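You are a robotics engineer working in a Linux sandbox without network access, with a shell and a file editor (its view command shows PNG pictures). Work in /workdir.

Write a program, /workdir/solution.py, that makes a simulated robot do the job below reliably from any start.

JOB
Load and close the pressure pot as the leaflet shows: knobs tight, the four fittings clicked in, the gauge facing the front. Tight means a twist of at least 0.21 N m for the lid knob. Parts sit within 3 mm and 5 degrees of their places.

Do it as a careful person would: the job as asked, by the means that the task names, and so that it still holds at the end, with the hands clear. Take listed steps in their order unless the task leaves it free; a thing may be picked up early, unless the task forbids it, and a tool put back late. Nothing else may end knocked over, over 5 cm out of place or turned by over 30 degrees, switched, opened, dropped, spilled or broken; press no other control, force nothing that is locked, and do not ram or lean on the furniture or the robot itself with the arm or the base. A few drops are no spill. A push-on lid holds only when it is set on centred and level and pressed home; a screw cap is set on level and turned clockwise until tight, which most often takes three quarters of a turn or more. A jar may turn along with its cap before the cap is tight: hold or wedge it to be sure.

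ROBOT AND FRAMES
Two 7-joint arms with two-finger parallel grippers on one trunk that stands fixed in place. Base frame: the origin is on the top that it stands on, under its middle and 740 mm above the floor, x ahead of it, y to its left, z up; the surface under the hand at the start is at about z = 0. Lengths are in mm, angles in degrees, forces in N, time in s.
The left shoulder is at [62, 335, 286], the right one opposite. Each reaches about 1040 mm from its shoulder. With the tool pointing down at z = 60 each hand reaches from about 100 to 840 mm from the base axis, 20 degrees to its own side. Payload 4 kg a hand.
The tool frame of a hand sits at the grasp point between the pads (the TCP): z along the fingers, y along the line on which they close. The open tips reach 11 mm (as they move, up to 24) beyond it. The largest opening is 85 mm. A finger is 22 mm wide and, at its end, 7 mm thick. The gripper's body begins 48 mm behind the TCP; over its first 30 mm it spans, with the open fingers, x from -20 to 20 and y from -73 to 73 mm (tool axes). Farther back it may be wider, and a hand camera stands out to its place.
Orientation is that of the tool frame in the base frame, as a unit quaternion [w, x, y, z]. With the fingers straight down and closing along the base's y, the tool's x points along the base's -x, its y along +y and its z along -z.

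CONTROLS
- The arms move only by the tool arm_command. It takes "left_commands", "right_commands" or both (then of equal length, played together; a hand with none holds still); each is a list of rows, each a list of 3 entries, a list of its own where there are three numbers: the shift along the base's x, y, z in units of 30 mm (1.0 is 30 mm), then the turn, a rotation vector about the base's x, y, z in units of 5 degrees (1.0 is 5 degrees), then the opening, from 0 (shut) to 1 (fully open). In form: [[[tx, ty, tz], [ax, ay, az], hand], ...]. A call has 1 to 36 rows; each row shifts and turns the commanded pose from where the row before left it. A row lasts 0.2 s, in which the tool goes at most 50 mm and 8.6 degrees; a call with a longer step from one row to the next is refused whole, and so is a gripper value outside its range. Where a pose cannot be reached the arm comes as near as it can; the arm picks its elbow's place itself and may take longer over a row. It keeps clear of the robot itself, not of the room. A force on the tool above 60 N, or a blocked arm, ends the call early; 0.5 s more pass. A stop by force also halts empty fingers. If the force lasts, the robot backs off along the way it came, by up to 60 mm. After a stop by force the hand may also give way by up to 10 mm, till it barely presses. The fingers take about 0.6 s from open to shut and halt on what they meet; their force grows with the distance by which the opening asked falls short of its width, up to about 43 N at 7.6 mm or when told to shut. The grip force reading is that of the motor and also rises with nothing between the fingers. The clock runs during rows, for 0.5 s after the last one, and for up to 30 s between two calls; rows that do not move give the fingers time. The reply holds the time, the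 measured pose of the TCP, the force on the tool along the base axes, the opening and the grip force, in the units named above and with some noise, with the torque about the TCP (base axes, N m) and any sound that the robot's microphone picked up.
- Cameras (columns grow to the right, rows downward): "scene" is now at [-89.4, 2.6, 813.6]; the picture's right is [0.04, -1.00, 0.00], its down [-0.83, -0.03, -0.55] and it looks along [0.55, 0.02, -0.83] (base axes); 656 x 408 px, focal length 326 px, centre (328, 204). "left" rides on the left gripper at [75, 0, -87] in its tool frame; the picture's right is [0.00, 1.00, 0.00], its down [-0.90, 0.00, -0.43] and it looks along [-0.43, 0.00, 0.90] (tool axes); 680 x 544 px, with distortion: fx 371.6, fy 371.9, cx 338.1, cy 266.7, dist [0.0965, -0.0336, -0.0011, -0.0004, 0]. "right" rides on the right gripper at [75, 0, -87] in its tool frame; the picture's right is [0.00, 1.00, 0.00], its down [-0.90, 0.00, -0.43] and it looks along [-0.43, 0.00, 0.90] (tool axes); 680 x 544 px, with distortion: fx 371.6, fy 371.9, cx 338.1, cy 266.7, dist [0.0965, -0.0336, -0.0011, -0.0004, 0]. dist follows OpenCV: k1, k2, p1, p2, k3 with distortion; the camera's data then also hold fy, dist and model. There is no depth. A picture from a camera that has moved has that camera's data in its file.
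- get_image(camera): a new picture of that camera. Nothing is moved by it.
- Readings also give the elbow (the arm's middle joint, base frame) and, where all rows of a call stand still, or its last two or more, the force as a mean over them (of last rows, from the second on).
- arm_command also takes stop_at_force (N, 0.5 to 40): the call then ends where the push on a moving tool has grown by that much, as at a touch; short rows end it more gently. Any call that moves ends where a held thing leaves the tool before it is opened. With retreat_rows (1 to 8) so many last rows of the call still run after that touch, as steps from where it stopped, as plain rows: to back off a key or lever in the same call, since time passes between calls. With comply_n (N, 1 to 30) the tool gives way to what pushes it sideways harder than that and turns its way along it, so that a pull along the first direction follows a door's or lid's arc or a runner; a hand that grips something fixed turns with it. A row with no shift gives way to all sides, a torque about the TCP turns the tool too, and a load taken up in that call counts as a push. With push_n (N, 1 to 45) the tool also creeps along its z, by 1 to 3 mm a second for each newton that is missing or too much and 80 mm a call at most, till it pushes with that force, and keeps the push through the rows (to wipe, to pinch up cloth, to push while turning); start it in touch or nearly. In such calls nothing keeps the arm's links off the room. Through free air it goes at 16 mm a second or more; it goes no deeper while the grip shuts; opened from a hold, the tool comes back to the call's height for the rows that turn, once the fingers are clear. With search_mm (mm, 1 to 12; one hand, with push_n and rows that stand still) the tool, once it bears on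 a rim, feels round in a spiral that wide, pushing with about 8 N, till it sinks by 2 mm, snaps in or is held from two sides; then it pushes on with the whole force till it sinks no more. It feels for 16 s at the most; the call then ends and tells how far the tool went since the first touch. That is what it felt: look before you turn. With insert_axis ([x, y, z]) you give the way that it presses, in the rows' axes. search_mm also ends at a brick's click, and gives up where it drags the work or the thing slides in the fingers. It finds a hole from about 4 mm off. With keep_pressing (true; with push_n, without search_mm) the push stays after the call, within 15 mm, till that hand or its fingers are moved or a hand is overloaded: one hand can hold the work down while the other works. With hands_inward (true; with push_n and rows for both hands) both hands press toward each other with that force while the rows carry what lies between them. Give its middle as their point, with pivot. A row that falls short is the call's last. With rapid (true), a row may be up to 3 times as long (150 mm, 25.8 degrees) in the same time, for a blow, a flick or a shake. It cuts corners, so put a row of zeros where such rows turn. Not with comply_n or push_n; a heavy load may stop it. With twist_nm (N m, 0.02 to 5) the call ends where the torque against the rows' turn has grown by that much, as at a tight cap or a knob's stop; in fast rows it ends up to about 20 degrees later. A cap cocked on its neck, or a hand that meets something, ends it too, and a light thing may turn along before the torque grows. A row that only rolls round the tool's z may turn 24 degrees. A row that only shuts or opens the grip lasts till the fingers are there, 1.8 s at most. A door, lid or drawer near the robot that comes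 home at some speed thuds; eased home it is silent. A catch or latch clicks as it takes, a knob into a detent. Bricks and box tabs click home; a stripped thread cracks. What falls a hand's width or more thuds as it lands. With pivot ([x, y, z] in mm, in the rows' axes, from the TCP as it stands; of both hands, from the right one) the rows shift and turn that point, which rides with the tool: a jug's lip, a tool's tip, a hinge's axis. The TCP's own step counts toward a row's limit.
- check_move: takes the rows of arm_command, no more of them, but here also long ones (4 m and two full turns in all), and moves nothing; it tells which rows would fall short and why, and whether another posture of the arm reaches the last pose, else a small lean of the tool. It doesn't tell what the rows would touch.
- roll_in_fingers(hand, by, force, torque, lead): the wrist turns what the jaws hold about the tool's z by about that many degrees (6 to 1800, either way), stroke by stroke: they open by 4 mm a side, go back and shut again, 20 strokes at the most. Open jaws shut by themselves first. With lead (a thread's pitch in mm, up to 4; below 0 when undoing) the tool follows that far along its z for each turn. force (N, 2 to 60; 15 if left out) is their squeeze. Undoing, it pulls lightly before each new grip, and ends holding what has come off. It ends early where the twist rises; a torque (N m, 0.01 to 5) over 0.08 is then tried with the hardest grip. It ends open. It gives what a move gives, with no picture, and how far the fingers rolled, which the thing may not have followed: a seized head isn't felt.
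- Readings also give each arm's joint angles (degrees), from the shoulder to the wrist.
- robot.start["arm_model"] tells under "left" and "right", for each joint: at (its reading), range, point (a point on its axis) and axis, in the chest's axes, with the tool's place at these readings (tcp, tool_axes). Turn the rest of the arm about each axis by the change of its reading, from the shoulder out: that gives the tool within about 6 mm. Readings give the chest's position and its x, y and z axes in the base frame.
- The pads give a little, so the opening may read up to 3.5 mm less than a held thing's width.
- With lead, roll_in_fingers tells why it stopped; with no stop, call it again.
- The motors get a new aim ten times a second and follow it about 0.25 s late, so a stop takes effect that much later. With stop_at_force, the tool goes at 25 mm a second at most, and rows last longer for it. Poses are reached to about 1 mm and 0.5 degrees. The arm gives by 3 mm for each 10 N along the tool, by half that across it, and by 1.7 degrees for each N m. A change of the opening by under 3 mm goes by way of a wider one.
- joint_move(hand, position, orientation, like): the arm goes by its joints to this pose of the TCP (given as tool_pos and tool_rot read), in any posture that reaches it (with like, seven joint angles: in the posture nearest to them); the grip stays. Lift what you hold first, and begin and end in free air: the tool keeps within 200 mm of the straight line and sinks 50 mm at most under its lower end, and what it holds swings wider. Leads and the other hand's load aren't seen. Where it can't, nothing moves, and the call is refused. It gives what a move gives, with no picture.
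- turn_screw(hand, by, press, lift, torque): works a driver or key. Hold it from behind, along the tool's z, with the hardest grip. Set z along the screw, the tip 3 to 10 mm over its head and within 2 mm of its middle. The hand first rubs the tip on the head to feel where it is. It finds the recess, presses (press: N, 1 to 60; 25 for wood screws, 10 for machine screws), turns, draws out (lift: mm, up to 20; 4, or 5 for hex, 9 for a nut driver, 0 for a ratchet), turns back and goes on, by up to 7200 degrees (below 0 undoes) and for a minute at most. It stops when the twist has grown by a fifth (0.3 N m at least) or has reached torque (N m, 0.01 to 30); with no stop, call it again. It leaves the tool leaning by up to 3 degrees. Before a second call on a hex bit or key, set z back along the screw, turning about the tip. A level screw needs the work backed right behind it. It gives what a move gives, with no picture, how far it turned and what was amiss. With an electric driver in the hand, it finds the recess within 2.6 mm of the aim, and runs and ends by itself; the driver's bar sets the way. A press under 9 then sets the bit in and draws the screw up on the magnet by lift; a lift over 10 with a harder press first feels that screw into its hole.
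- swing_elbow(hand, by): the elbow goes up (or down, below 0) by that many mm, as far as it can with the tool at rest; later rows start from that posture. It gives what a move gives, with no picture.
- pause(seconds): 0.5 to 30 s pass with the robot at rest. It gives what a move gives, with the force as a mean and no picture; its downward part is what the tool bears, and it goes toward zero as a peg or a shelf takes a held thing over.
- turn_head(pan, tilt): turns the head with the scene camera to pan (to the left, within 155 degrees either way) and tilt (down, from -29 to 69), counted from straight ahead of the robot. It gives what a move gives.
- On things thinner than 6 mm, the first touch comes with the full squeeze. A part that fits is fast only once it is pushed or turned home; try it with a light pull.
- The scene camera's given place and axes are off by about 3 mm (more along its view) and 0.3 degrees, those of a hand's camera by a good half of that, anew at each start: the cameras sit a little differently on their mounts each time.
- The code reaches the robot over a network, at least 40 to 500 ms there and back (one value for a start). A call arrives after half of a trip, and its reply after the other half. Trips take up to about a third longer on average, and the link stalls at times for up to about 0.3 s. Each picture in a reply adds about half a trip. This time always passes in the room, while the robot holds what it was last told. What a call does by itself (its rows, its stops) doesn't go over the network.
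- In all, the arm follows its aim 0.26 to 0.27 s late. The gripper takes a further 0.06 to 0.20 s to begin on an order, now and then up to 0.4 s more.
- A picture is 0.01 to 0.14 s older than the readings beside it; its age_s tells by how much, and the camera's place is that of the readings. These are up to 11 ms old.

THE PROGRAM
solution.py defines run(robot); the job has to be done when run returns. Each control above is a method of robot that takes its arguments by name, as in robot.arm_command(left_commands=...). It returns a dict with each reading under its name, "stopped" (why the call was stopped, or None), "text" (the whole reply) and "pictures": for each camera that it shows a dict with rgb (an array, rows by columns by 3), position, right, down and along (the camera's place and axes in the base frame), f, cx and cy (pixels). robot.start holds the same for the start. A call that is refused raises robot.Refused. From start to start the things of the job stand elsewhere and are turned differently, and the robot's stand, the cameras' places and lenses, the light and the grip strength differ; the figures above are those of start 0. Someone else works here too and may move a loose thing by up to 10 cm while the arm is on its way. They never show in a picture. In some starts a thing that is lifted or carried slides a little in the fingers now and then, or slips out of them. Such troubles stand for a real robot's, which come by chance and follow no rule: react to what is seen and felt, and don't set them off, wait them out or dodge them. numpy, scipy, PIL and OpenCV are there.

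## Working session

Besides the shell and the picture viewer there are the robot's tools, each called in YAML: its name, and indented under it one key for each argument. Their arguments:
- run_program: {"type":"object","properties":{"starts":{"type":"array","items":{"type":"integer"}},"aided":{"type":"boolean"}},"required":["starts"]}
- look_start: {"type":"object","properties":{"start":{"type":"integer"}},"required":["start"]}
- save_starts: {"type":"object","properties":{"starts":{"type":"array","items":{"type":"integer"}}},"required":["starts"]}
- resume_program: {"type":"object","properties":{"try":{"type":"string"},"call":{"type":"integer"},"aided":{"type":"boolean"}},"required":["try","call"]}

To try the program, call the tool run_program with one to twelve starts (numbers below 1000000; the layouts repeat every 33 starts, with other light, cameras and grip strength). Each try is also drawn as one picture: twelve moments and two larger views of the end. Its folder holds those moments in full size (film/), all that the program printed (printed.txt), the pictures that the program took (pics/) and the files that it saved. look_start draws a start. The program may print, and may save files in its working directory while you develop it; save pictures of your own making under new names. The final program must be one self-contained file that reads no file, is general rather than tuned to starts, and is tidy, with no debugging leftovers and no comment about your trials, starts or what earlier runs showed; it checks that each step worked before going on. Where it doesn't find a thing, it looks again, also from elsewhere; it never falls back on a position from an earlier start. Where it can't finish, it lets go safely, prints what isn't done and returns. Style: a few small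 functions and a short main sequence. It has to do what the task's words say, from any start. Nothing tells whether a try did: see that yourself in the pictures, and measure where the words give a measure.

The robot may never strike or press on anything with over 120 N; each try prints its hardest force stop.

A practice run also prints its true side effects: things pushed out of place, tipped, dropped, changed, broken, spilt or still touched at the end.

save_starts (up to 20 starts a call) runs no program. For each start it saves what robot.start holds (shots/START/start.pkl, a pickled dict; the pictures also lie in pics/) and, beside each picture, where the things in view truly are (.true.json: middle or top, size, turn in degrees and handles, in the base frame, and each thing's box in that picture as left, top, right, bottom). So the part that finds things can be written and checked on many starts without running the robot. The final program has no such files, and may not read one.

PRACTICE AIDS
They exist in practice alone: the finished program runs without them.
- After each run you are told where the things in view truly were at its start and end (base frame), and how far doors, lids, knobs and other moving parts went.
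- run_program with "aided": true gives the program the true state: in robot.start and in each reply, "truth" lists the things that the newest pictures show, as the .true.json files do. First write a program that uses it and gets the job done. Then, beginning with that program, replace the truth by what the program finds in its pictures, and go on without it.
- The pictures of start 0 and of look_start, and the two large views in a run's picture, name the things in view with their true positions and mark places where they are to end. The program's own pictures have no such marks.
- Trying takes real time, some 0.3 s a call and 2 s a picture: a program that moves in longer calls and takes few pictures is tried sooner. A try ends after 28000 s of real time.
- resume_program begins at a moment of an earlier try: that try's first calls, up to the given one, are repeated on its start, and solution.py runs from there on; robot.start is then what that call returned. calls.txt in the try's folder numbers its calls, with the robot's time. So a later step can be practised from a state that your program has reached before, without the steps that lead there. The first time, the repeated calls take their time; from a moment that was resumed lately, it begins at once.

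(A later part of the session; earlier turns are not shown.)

```bash
cd /workdir; cat src/f_job.py dev/tail.py dev/build.sh dev/lg.py dev/ed.py
```

```text
# ---------------------------------------------------------------- finding things

STOCK = 'leaflet lid seal rack block bottle stand strainer tube regulator valve gauge knob knob knob'.split()
OVERVIEW = ((400, 400), 40), ((620, 100), 20), ((480, 250), 90), ((250, 80), 170), ((280, 330), 250)


def overview(scene, swing=0):
    """Views of the whole table from high up, by both hands."""
    views = []
    for arm in scene.arms:
        for (x, y), yaw in OVERVIEW:
            pose = viewpoint((x, y * arm.sign, 0), 520, yaw * arm.sign + swing, 20)
            if arm.strain(pose) < np.inf:
                travel(scene, arm, pose)
                views.append(arm.look())
    return views


def look_at(scene, arm, target, distance, count, views=()):
    """Adds views of the target from free and different sides, till there are so many."""
    views, obstacles, options = list(views), Obstacles(scene, arm), []
    higher = obstacles.points[:3, obstacles.points[2] > target[2] + 25].T - target
    for yaw, slant in itertools.product(range(0, 360, 30), (22, 35, 48)):
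        pose = viewpoint(target, distance, yaw, slant)
        if arm.lowest(pose) > scene.headroom - 20 and (cost := obstacles.risk([pose], 85, 3)) < 3:
            ray = (apply(pose, CAMERA) - target) / distance
            hidden = np.any((norm(np.cross(higher, ray), axis=1) < 18) & (higher @ ray < distance))
            options.append((cost + 3 * hidden + abs(slant - 38) / 50, ray, pose))

    def total(option):
        cost, ray, pose = option
        likeness = sum(max(0, 1 - angle_between(ray, view.pose[:3, 3] - target) / 65) for view in views)
        return cost + 4 * likeness + np.abs(arm.posture(pose) - arm.posture(arm.pose)).max() / 200

    while options and len(views) < count:
        travel(scene, arm, options.pop(np.argmin([total(option) for option in options]))[2])
        views.append(arm.look())
    return views


def take_stock(scene):
    """Finds the pot, calibrates both hands on it, and finds everything else."""
    views = overview(scene)
    pot = find('pot', views, scene.things()) or find('pot', views := views + overview(scene, 30), scene.things())
    if pot is None:
        raise Failed('the pot is not to be seen')
    for arm in reversed(scene.arms):
        views += look_at(scene, arm, apply(pot.pose, (0, 0, 110)), 315, 3)
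    calibrate(scene.arms, [view for view in views if view.shows(pot.centre)], pot)
    for view in views:
        view.adjust()
    scene.fixed.append(pot)
    update(scene, views)


def update(scene, views, levels=(0,)):
    """Forgets loose things that the views refute, and searches them for whatever is missing."""
    for thing in list(scene.loose):
        if not thing.sunk and any(view.shows(thing.centre) for view in views):
            discount(scene, thing, views)
            if refuted(thing, views, .15):
                scene.loose.remove(thing)
    for level in levels:
        for k, name in enumerate(STOCK):
            if [thing.name for thing in scene.things()].count(name) <= STOCK[:k].count(name):
                if thing := find(name, views, scene.things(), level):
                    scene.loose.append(thing)
    for view in views:
        view.discount(scene.things())
    cells, share = votes(views, 'wood', 12)
    scene.wood = cells[share > .6]


def discount(scene, thing, views):
    for view in views:
        view.discount([] if thing.sunk else scene.things(but=thing))


def refit(scene, thing, views):
    discount(scene, thing, views)
    return fitted(thing, views, (3, 3, 3, 2, 2, 8), (4, 3, 2, 1)) if thing.sunk else settled(thing, views)


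def locate(scene, name, target, swing):
    """Finds a loose part and looks at it closely. Returns it with the views."""
    if not any(thing.name == name for thing in scene.loose):
        update(scene, overview(scene, swing), (0, 13, 143))
    for _ in range(2):
        if guess := next((thing for thing in scene.loose if thing.name == name), None):
            plan = best_plan(scene, guess, target)
            arm = plan.arm if plan else min(scene.arms, key=lambda arm: norm(arm.shoulder - guess.centre))
            views = look_at(scene, arm, guess.centre, 300, 2 if guess.tilt < 20 else 3)
            scene.loose.remove(guess)
            thing = refit(scene, guess, views) if guess.sunk else find(name, views, scene.things(), hints=[guess])
            if thing and confirmed(thing, views):
                scene.loose.append(thing)
                update(scene, views)
                if norm(thing.centre - guess.centre) < 110 and thing in scene.loose:
                    return thing, views
    raise Failed(f'the {name} is not to be seen')


# ---------------------------------------------------------------- picking and placing

def pick(scene, thing, plan, views):
    """Checks from just above that the thing is still there, grips it and lifts it clear."""
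    arm = plan.arm
    arm.grip(plan.width + 11)
    travel(scene, arm, way_out(arm, thing.pose @ plan.grip, 15, plan.retreat)[2])
    discount(scene, thing, last := [arm.look()])
    now = fitted(thing, last, (5, 5, .01, .01, .01, 5), (5, 3, 2, 1))
    if refuted(now, last) or norm(now.centre - thing.centre) > 3.5:
        raise Failed(f'the {thing.name} has moved')
    thing.pose = refit(scene, thing, views + last).pose
    grasp, lifted, clear = way_out(arm, thing.pose @ plan.grip, 15, plan.retreat)
    try:
        arm.move(clear)
        arm.move(lifted, 5, stop_at_force=8)
        arm.creep(grasp)
        arm.grip(0)
        if abs(arm.width - plan.width) > 3.5:
            raise Failed(f'the fingers did not close on the {thing.name}')
    except Failed:
        let_go(arm, plan.width + 11, plan.retreat)
        raise
    arm.held, arm.held_width = Thing(thing.name, inv(plan.grip)), arm.width
    arm.held_seen = in_hand(arm, arm.held.pose)
    for pose in way_out(arm, grasp, lift_for(thing), plan.retreat)[1:]:
        arm.move(pose, 12)


def let_go(arm, opening, direction=UP):
    arm.grip(opening)
    for pose in way_out(arm, arm.pose, 15, direction)[1:]:
        arm.slide(pose, 15)


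def in_hand(arm, expected):
    """The pose, in the tool's frame, that the hand's camera gives for the held part. It can only slide between the pads."""
    pads = arm.pose @ shift(z=tip_reach(arm.width) - 8)
    seen = fitted(Thing(arm.held.name, arm.pose @ expected), [arm.look()], (4, .3, 4, .3, 6, .3), (6, 4, 2, 1, 1), pads)
    return inv(arm.pose) @ seen.pose


def follow_slide(arm):
    """Takes into account how the held part has slid since it was last seen."""
    now = in_hand(arm, arm.held_seen)
    if arm.held.name in ('seal', 'lid'):
        arm.held.pose = arm.held_seen = now
    elif np.abs(difference(arm.held_seen, now)).max() > 1.5:
        arm.held.pose, arm.held_seen = now @ inv(arm.held_seen) @ arm.held.pose, now


def seat(scene, arm, target):
    """Lowers the held part into its place and feels for the way in. It stays in the hand."""
    name = arm.held.name

    def above(height):
        return arm.within_reach(shift(z=height) @ target @ inv(arm.held.pose))

    def height():
        return (arm.pose @ arm.held.pose)[2, 3] - target[2, 3]

    def home():
        return 'snap' in arm.heard if name in CLICKING else height() < SEATS[name][2]

    free = SEATS[name][1] + 6
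    travel(scene, arm, above(free + 45))
    for _ in range(3):
        follow_slide(arm)
        arm.move(above(free + 15))
        if not arm.slide(above(free), 5, stop_at_force=6):
            arm.settle(above(free))
        arm.heard = ''
        arm.slide(above(-4), 4, stop_at_force=6)
        before = np.inf
        while not home() and height() < before - 2:
            before = height()
            arm.command([STILL] * 4, push_n=18, search_mm=4, insert_axis=[0, 0, -1])
        if home():
            return
        arm.move(shift(z=free + 45 - height()) @ arm.pose, 10)
    raise Failed(f'the {name} does not go into its place')


def put_back(scene, arm, thing):
    """Sets the held part down where it was taken from."""
    with contextlib.suppress(Failed):
        spot = thing.pose @ inv(arm.held.pose)
        travel(scene, arm, way_out(arm, spot, lift_for(thing))[2])
        arm.slide(shift(z=-3) @ spot, 5, stop_at_force=5)
    let_go(arm, arm.width + 10)


def inspect(scene, arm, thing, target):
    """Looks at a part that has been put in. Updates its pose and tells whether it sits in its place."""
    views = look_at(scene, arm, thing.centre, 250, 2, [arm.look()])
    thing.pose = refit(scene, thing, views).pose
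    thing.sunk = confirmed(thing, views)
    offset = difference(target, thing.pose)
    turned = norm(offset[3:]) if thing.name in KEYED else thing.tilt
    return thing.sunk and norm(offset[:2]) < 2.5 and abs(offset[2]) < 3 and turned < 4.5


def install(scene, name, spot=(0, 0)):
    """Fetches a part and puts it in its place, trying afresh after any mishap."""
    base = scene.named('lid' if name in CLICKING else 'bottle' if name == 'strainer' else 'pot')
    target = shift(*apply(base.pose, (*spot, 0))[:2], SEATS[name][0]) @ turn('z', heading(scene.named('pot').pose[:3, 0]))
    for attempt in range(10):
        try:
            thing, views = locate(scene, name, target, swing=(-1) ** attempt * 7 * attempt)
            if not (plan := best_plan(scene, thing, target)):
                raise Failed(f'there is no safe grip on the {name}')
            pick(scene, thing, plan, views)
            seat(scene, plan.arm, plan.target)
            thing.pose, thing.sunk = plan.target, True
            let_go(plan.arm, plan.arm.width + 9)
            if not inspect(scene, plan.arm, thing, plan.target):
                raise Failed(f'the {name} does not sit right')
            scene.loose.remove(thing)
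            return scene.placed.append(thing)
        except Failed as trouble:
            print(f'{trouble}; trying again')
            if scene.busy.held:
                put_back(scene, scene.busy, thing)
    raise Failed(f'the {name} could not be put in')


# ---------------------------------------------------------------- the knobs

TIGHT, PITCH, STROKE = .34, 1.25, 240


def screw(arm, angle, pace, **options):
    """Turns the tool clockwise by pace degrees a row, following the thread. Tells whether it was stopped."""
    return arm.command([(0, 0, -pace * PITCH / 360, 0, 0, -pace)] * max(1, round(angle / pace)), **options)


def run_down(arm):
    """Spins the gripped knob down to just above the lid."""
    for _ in range(5):
        if screw(arm, STROKE, 20, twist_nm=.25):
            return
        arm.grip(46)
        arm.command([(0, 0, 0, 0, 0, STROKE / 12)] * 12)
        arm.grip(0)
    screw(arm, 180, 6, twist_nm=.25)


def nip_up(arm):
    """Turns the gripped knob for at most a stroke, till it is tight. Tells whether it was tight already."""
    start = arm.pose
    for _ in range(12):
        arm.command([(0, 0, 0, 0, 0, -1)] * 2 + [STILL] * 3)
        turned = (heading((inv(start) @ arm.pose)[:2, 0]) + 20) % 360 - 20
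        if arm.twist > TIGHT or turned > STROKE - 10:
            break
        if arm.twist < .1:
            screw(arm, STROKE - 5 - turned, 2.5, twist_nm=.2)
    return arm.twist > TIGHT and turned < 12


def work_knob(scene, knob, action):
    """Grips a knob on its stud from above, with the wrist wound back for a full stroke, and does the action."""
    stud = min((apply(scene.named('pot').pose, (*s, knob.pose[2, 3])) for s in STUDS), key=lambda p: norm(p - knob.centre))
    grip = grip_pose((0, 0, 16), 5, 31.5, 0)
    poses = [shift(*stud) @ turn('z', heading(knob.pose[:3, 0]) + spin) @ grip for spin in FLATS]
    _, arm, pose = min(((abs(arm.posture(pose)[6] * arm.sign + STROKE / 2) / 10 + (arm is not scene.busy)
                         + arm.strain(pose @ turn('z', STROKE / 2)), arm, pose) for arm in scene.arms for pose in poses),
                       key=lambda choice: choice[0])
    arm.grip(46)
    travel(scene, arm, shift(z=30) @ pose)
    arm.creep(pose)
    arm.grip(0)
    result = action(arm)
    knob.pose = arm.pose @ inv(grip)
    let_go(arm, 46)
    return result


def tighten_knobs(scene):
    """Runs all knobs down, then tightens them in rounds till each holds the twist without turning."""
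    knobs = [thing for thing in scene.placed if thing.name == 'knob']
    for knob in knobs:
        work_knob(scene, knob, run_down)
    if not any(all([work_knob(scene, knob, nip_up) for knob in knobs]) for _ in range(8)):
        raise Failed('the knobs do not get tight')
    lid = scene.named('lid')
    if not inspect(scene, scene.busy, lid, lid.pose):
        raise Failed('the lid does not sit right')


# ---------------------------------------------------------------- the job

def run(robot):
    scene = Scene(robot)
    steps = [('finding the parts', take_stock)]
    steps += [(name, install, name) for name in ('bottle', 'strainer', 'seal', 'lid')]
    steps += [('knob', install, 'knob', stud) for stud in STUDS] + [('tightening the knobs', tighten_knobs)]
    steps += [('tube', install, 'tube')] + [(name, install, name, socket) for name, socket in SOCKETS.items()]
    try:
        while steps:
            _, step, *arguments = steps[0]
            step(scene, *arguments)
            del steps[0]
    except (Failed, robot.Refused) as trouble:
        print(f'Stopped: {trouble}. Not done:', ', '.join(title for title, *_ in steps))
    with contextlib.suppress(Failed, robot.Refused):
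        scene.busy.grip(scene.busy.width + 10)
        cross(scene, scene.busy, scene.busy.rest)


# ======== development only
import pickle as _pk, time as _tm, traceback as _tb
np.set_printoptions(suppress=True,linewidth=200,precision=1)
_N={'sealant bottle':'bottle','neck strainer':'strainer','lid seal':'seal','pot lid':'lid','lid knob':'knob','dip tube':'tube','pressure gauge':'gauge','safety valve':'valve','air regulator':'regulator','strainer rack':'block','fittings rack':'rack','tube stand':'stand','leaflet':'leaflet'}
_MID={'bottle':(0,0,56.5),'strainer':(0,0,47.5),'seal':(0,0,3.5),'lid':(-13,0,19),'knob':(0,0,11.5),'tube':(0,0,78),'gauge':(0,0,33.7),'valve':(0,0,24),'regulator':(0,0,26),'block':(0,0,43),'rack':(0,0,12.5),'stand':(0,0,70),'leaflet':(98,0,133)}
_SYM={'lid':360,'knob':60,'gauge':360,'block':90,'rack':180,'leaflet':360}
class _D: t=0; n=0; truth=[]; f=None; log=None; scene=None; ck=None
def _say(*a): print(f'[{_D.n} t{_D.t:.0f}]',*a,file=_D.f,flush=True)
def _err(t):
    m=apply(t.pose,_MID.get(t.name,(0,0,0))); head=f'{t.name}@{m.round().astype(int)} t{t.tilt:.0f}'
    c=[x for x in _D.truth if _N.get(x['name'])==t.name]
    if not c: return head
    x=min(c,key=lambda x:norm(m-x['centre'])); d=m-x['centre']; S=_SYM.get(t.name)
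    dy=(heading(-t.pose[:3,1])+(90 if t.name=='rack' else 0)-x['yaw']+S/2)%S-S/2 if S else 0
    return head+f'/{x["tilt"]} err{d}'+(f' y{dy:.0f}' if S else '')
class _Proxy:
    def __init__(s,r): s.r=r; s.start=r.start; s.Refused=r.Refused; _pk.dump({k:v for k,v in r.start.items() if k!='pictures'},_D.log)
    def __getattr__(s,name):
        def f(**k):
            try: rep=getattr(s.r,name)(**k)
            except s.r.Refused as e:
                _say('REFUSED',name,e,np.round(k.get('like',[]))); _pk.dump((name,k,str(e)),_D.log); raise
            _D.n+=1; _D.t=rep.get('time',_D.t); d=dict(rep)
            if rep.get('pictures'):
                d['pictures']={c:{**{a:b for a,b in p.items() if a!='rgb'},'jpg':cv2.imencode('.png',p['rgb'][...,::-1])[1]} for c,p in rep['pictures'].items()}
                t=rep.get('truth'); _D.truth=(t['things'] if isinstance(t,dict) else t) or []
            _pk.dump((name,k,d),_D.log); _D.log.flush()
            ex=[l[:95] for l in rep['text'].split('\n') if l and not l.startswith(('left_','right_','chest','head ','time','truth','left j','right j','stops so'))]
            if ex and name!='get_image':
                side=k.get('hand') or ('left' if 'left_commands' in k else 'right')
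                _say('  ',{a:b for a,b in k.items() if a in('stop_at_force','twist_nm','push_n')} or name,np.array(rep[side+'_tool_pos']),'f',np.array(rep[side+'_wrist_force']),[l.replace('the force on the tool changed by as much as was asked','touch').replace('the torque grew by the amount asked','twist').split('; the comm')[0] for l in ex])
            return rep
        return f
def _wrap(name,after=None,before=None):
    f=globals()[name]
    def g(*a,**k):
        if before: before(*a)
        try: r=f(*a,**k)
        except Failed as e: _say('FAILED in',name,':',e); raise
        if after: after(r,*a)
        return r
    globals()[name]=g
def _held(arm): return _err(Thing(arm.held.name,arm.pose@arm.held.pose))
def _ag(t,v): a=agreement(t,v); return f'[{a[0]/max(a[1],.01):.2f} {a[1]:.1f}]'
def _keep(scene,*a):
    _D.scene=scene
    _pk.dump(('scene',_D.n,dict(fixed=[(t.name,t.pose,t.sunk) for t in scene.fixed],loose=[(t.name,t.pose,t.sunk) for t in scene.loose],placed=[(t.name,t.pose,t.sunk) for t in scene.placed],arms=[(x.mount,x.opening) for x in scene.arms],busy=scene.arms.index(scene.busy),wood=scene.wood)),_D.log); _D.log.flush()
_wrap('take_stock',lambda r,sc:_say('stock pot',sc.named('pot').pose[:3,3],round(heading(sc.named('pot').pose[:3,0]),1),[difference(MOUNT,a.mount) for a in sc.arms],'n',len(sc.loose),'wood',len(sc.wood)))
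_wrap('overview',None,lambda *a:_say('overview'))
_wrap('install',None,lambda sc,n,*a:(_keep(sc),_say('=====',n)))
_wrap('tighten_knobs',None,lambda sc:(_keep(sc),_say('===== tighten')))
_wrap('locate',lambda r,sc,*a:(discount(sc,r[0],r[1]),_say('located',_err(r[0]),_ag(r[0],r[1]),sc.busy.side,'wood',len(sc.wood))))
_wrap('pick',None,lambda sc,t,pl,v:_say('plan',pl.arm.side,f'c{pl.cost:.1f} w{pl.width} lean {angle_between(-(t.pose@pl.grip)[:3,2],UP):.0f}/{np.degrees(np.arcsin(pl.grip[2,0])):.0f}','side' if pl.retreat[2]<.999 else ''))
_wrap('in_hand',lambda r,arm,e:_say('in_hand w',arm.width,'fit',difference(e,r),'nominal',_held(arm),'| fit',_err(Thing(arm.held.name,arm.pose@r)).split(' t')[1]))
_wrap('seat',lambda r,sc,arm,t:_say('seated',difference(t,arm.pose@arm.held.pose)[:3]))
_wrap('inspect',lambda r,sc,arm,t,g:_say('inspect',r,t.sunk,difference(g,t.pose),_err(t)))
_wrap('put_back',None,lambda *a:_say('put back'))
_wrap('nip_up',lambda r,arm:_say('nip',r,'twist',arm.twist,'w',arm.width,'j7',arm.reply[arm.side+'_joint angles'][6]*arm.sign,'z',round(arm.pose[2,3],1)),lambda arm:_say('  grip twist',arm.twist,'w',arm.width,'j7',arm.reply[arm.side+'_joint angles'][6]*arm.sign,'f',arm.reply[arm.side+'_wrist_force']))
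_wrap('run_down',lambda r,arm:_say('run down',arm.side,'w',arm.width,'f',arm.reply[arm.side+'_wrist_force'],'twist',arm.twist))
_run=run
def run(robot):
    _D.f=open('trace.txt','w'); _D.log=open('log.pkl','wb'); t0=_tm.time()
    try: _run(_Proxy(robot))
    except Exception: _say(_tb.format_exc()); raise
    _say('end; cpu',round(_tm.process_time()),'real',round(_tm.time()-t0))
cd /workdir; cat src/[a-f]_*.py > solution.py; [ "$1" = final ] || cat dev/tail.py >> solution.py; python3 -c "import solution" && wc -l solution.py
import pickle,sys,numpy as np,cv2,glob
np.set_printoptions(suppress=True,linewidth=220,precision=1)
def read(run,s):
    f=open(f'/workdir/runs/{int(run):03d}_start{s}/log.pkl','rb'); start=pickle.load(f); calls=[None]; scenes={}
    while True:
        try: e=pickle.load(f)
        except EOFError: break
        if e[0]=='scene': scenes[e[1]]=e[2]
        elif isinstance(e[2],dict): calls.append(e)
    return start,calls,scenes
def pic(c):
    (side,p),=c[2]['pictures'].items(); p=dict(p); p['rgb']=cv2.imdecode(p['jpg'],1)[...,::-1].copy(); return side,p
def truth(c):
    t=c[2].get('truth'); return (t['things'] if isinstance(t,dict) else t) or []
if __name__=='__main__':
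    st,C,_=read(*sys.argv[1:3])
    for i in range(int(sys.argv[3]),min(len(C)-1,int(sys.argv[4]))+1):
        n,k,r=C[i]; side=k.get('hand') or k.get('camera') or ('left' if 'left_commands' in k else 'right')
        if n=='get_image': print(i,'image',r.get('time'),[(t['name'],t['centre'],t['yaw'],t['tilt']) for t in truth(C[i]) if len(sys.argv)>5 and sys.argv[5] in t['name']]); continue
        rows=k.get(side+'_commands'); d=(np.sum([x[0] for x in rows],0)*30,len(rows),round(rows[-1][2]*85,1)) if rows else 'joint'
        print(i,r['time'],side[0],d,{a:b for a,b in k.items() if a in('stop_at_force','twist_nm','push_n')} or '','p',r[side+'_tool_pos'],'f',r[side+'_wrist_force'],'w',r[side+'_grip_width'],r[side+'_grip_force'],np.round(r[side+'_joint angles']).astype(int) if len(sys.argv)>5 and sys.argv[5]=='j' else '',(r['stopped'] or '')[:50])
def sub(p,*pairs):
    p='/workdir/'+p; s=open(p).read()
    for a,b in pairs:
        assert a in s,(p,a)
        s=s.replace(a,b)
    open(p,'w').write(s)
def between(p,a,b,new):
    p='/workdir/'+p; s=open(p).read(); i=s.index(a); j=s.index(b,i) if b else len(s); open(p,'w').write(s[:i]+new+s[j:])
```

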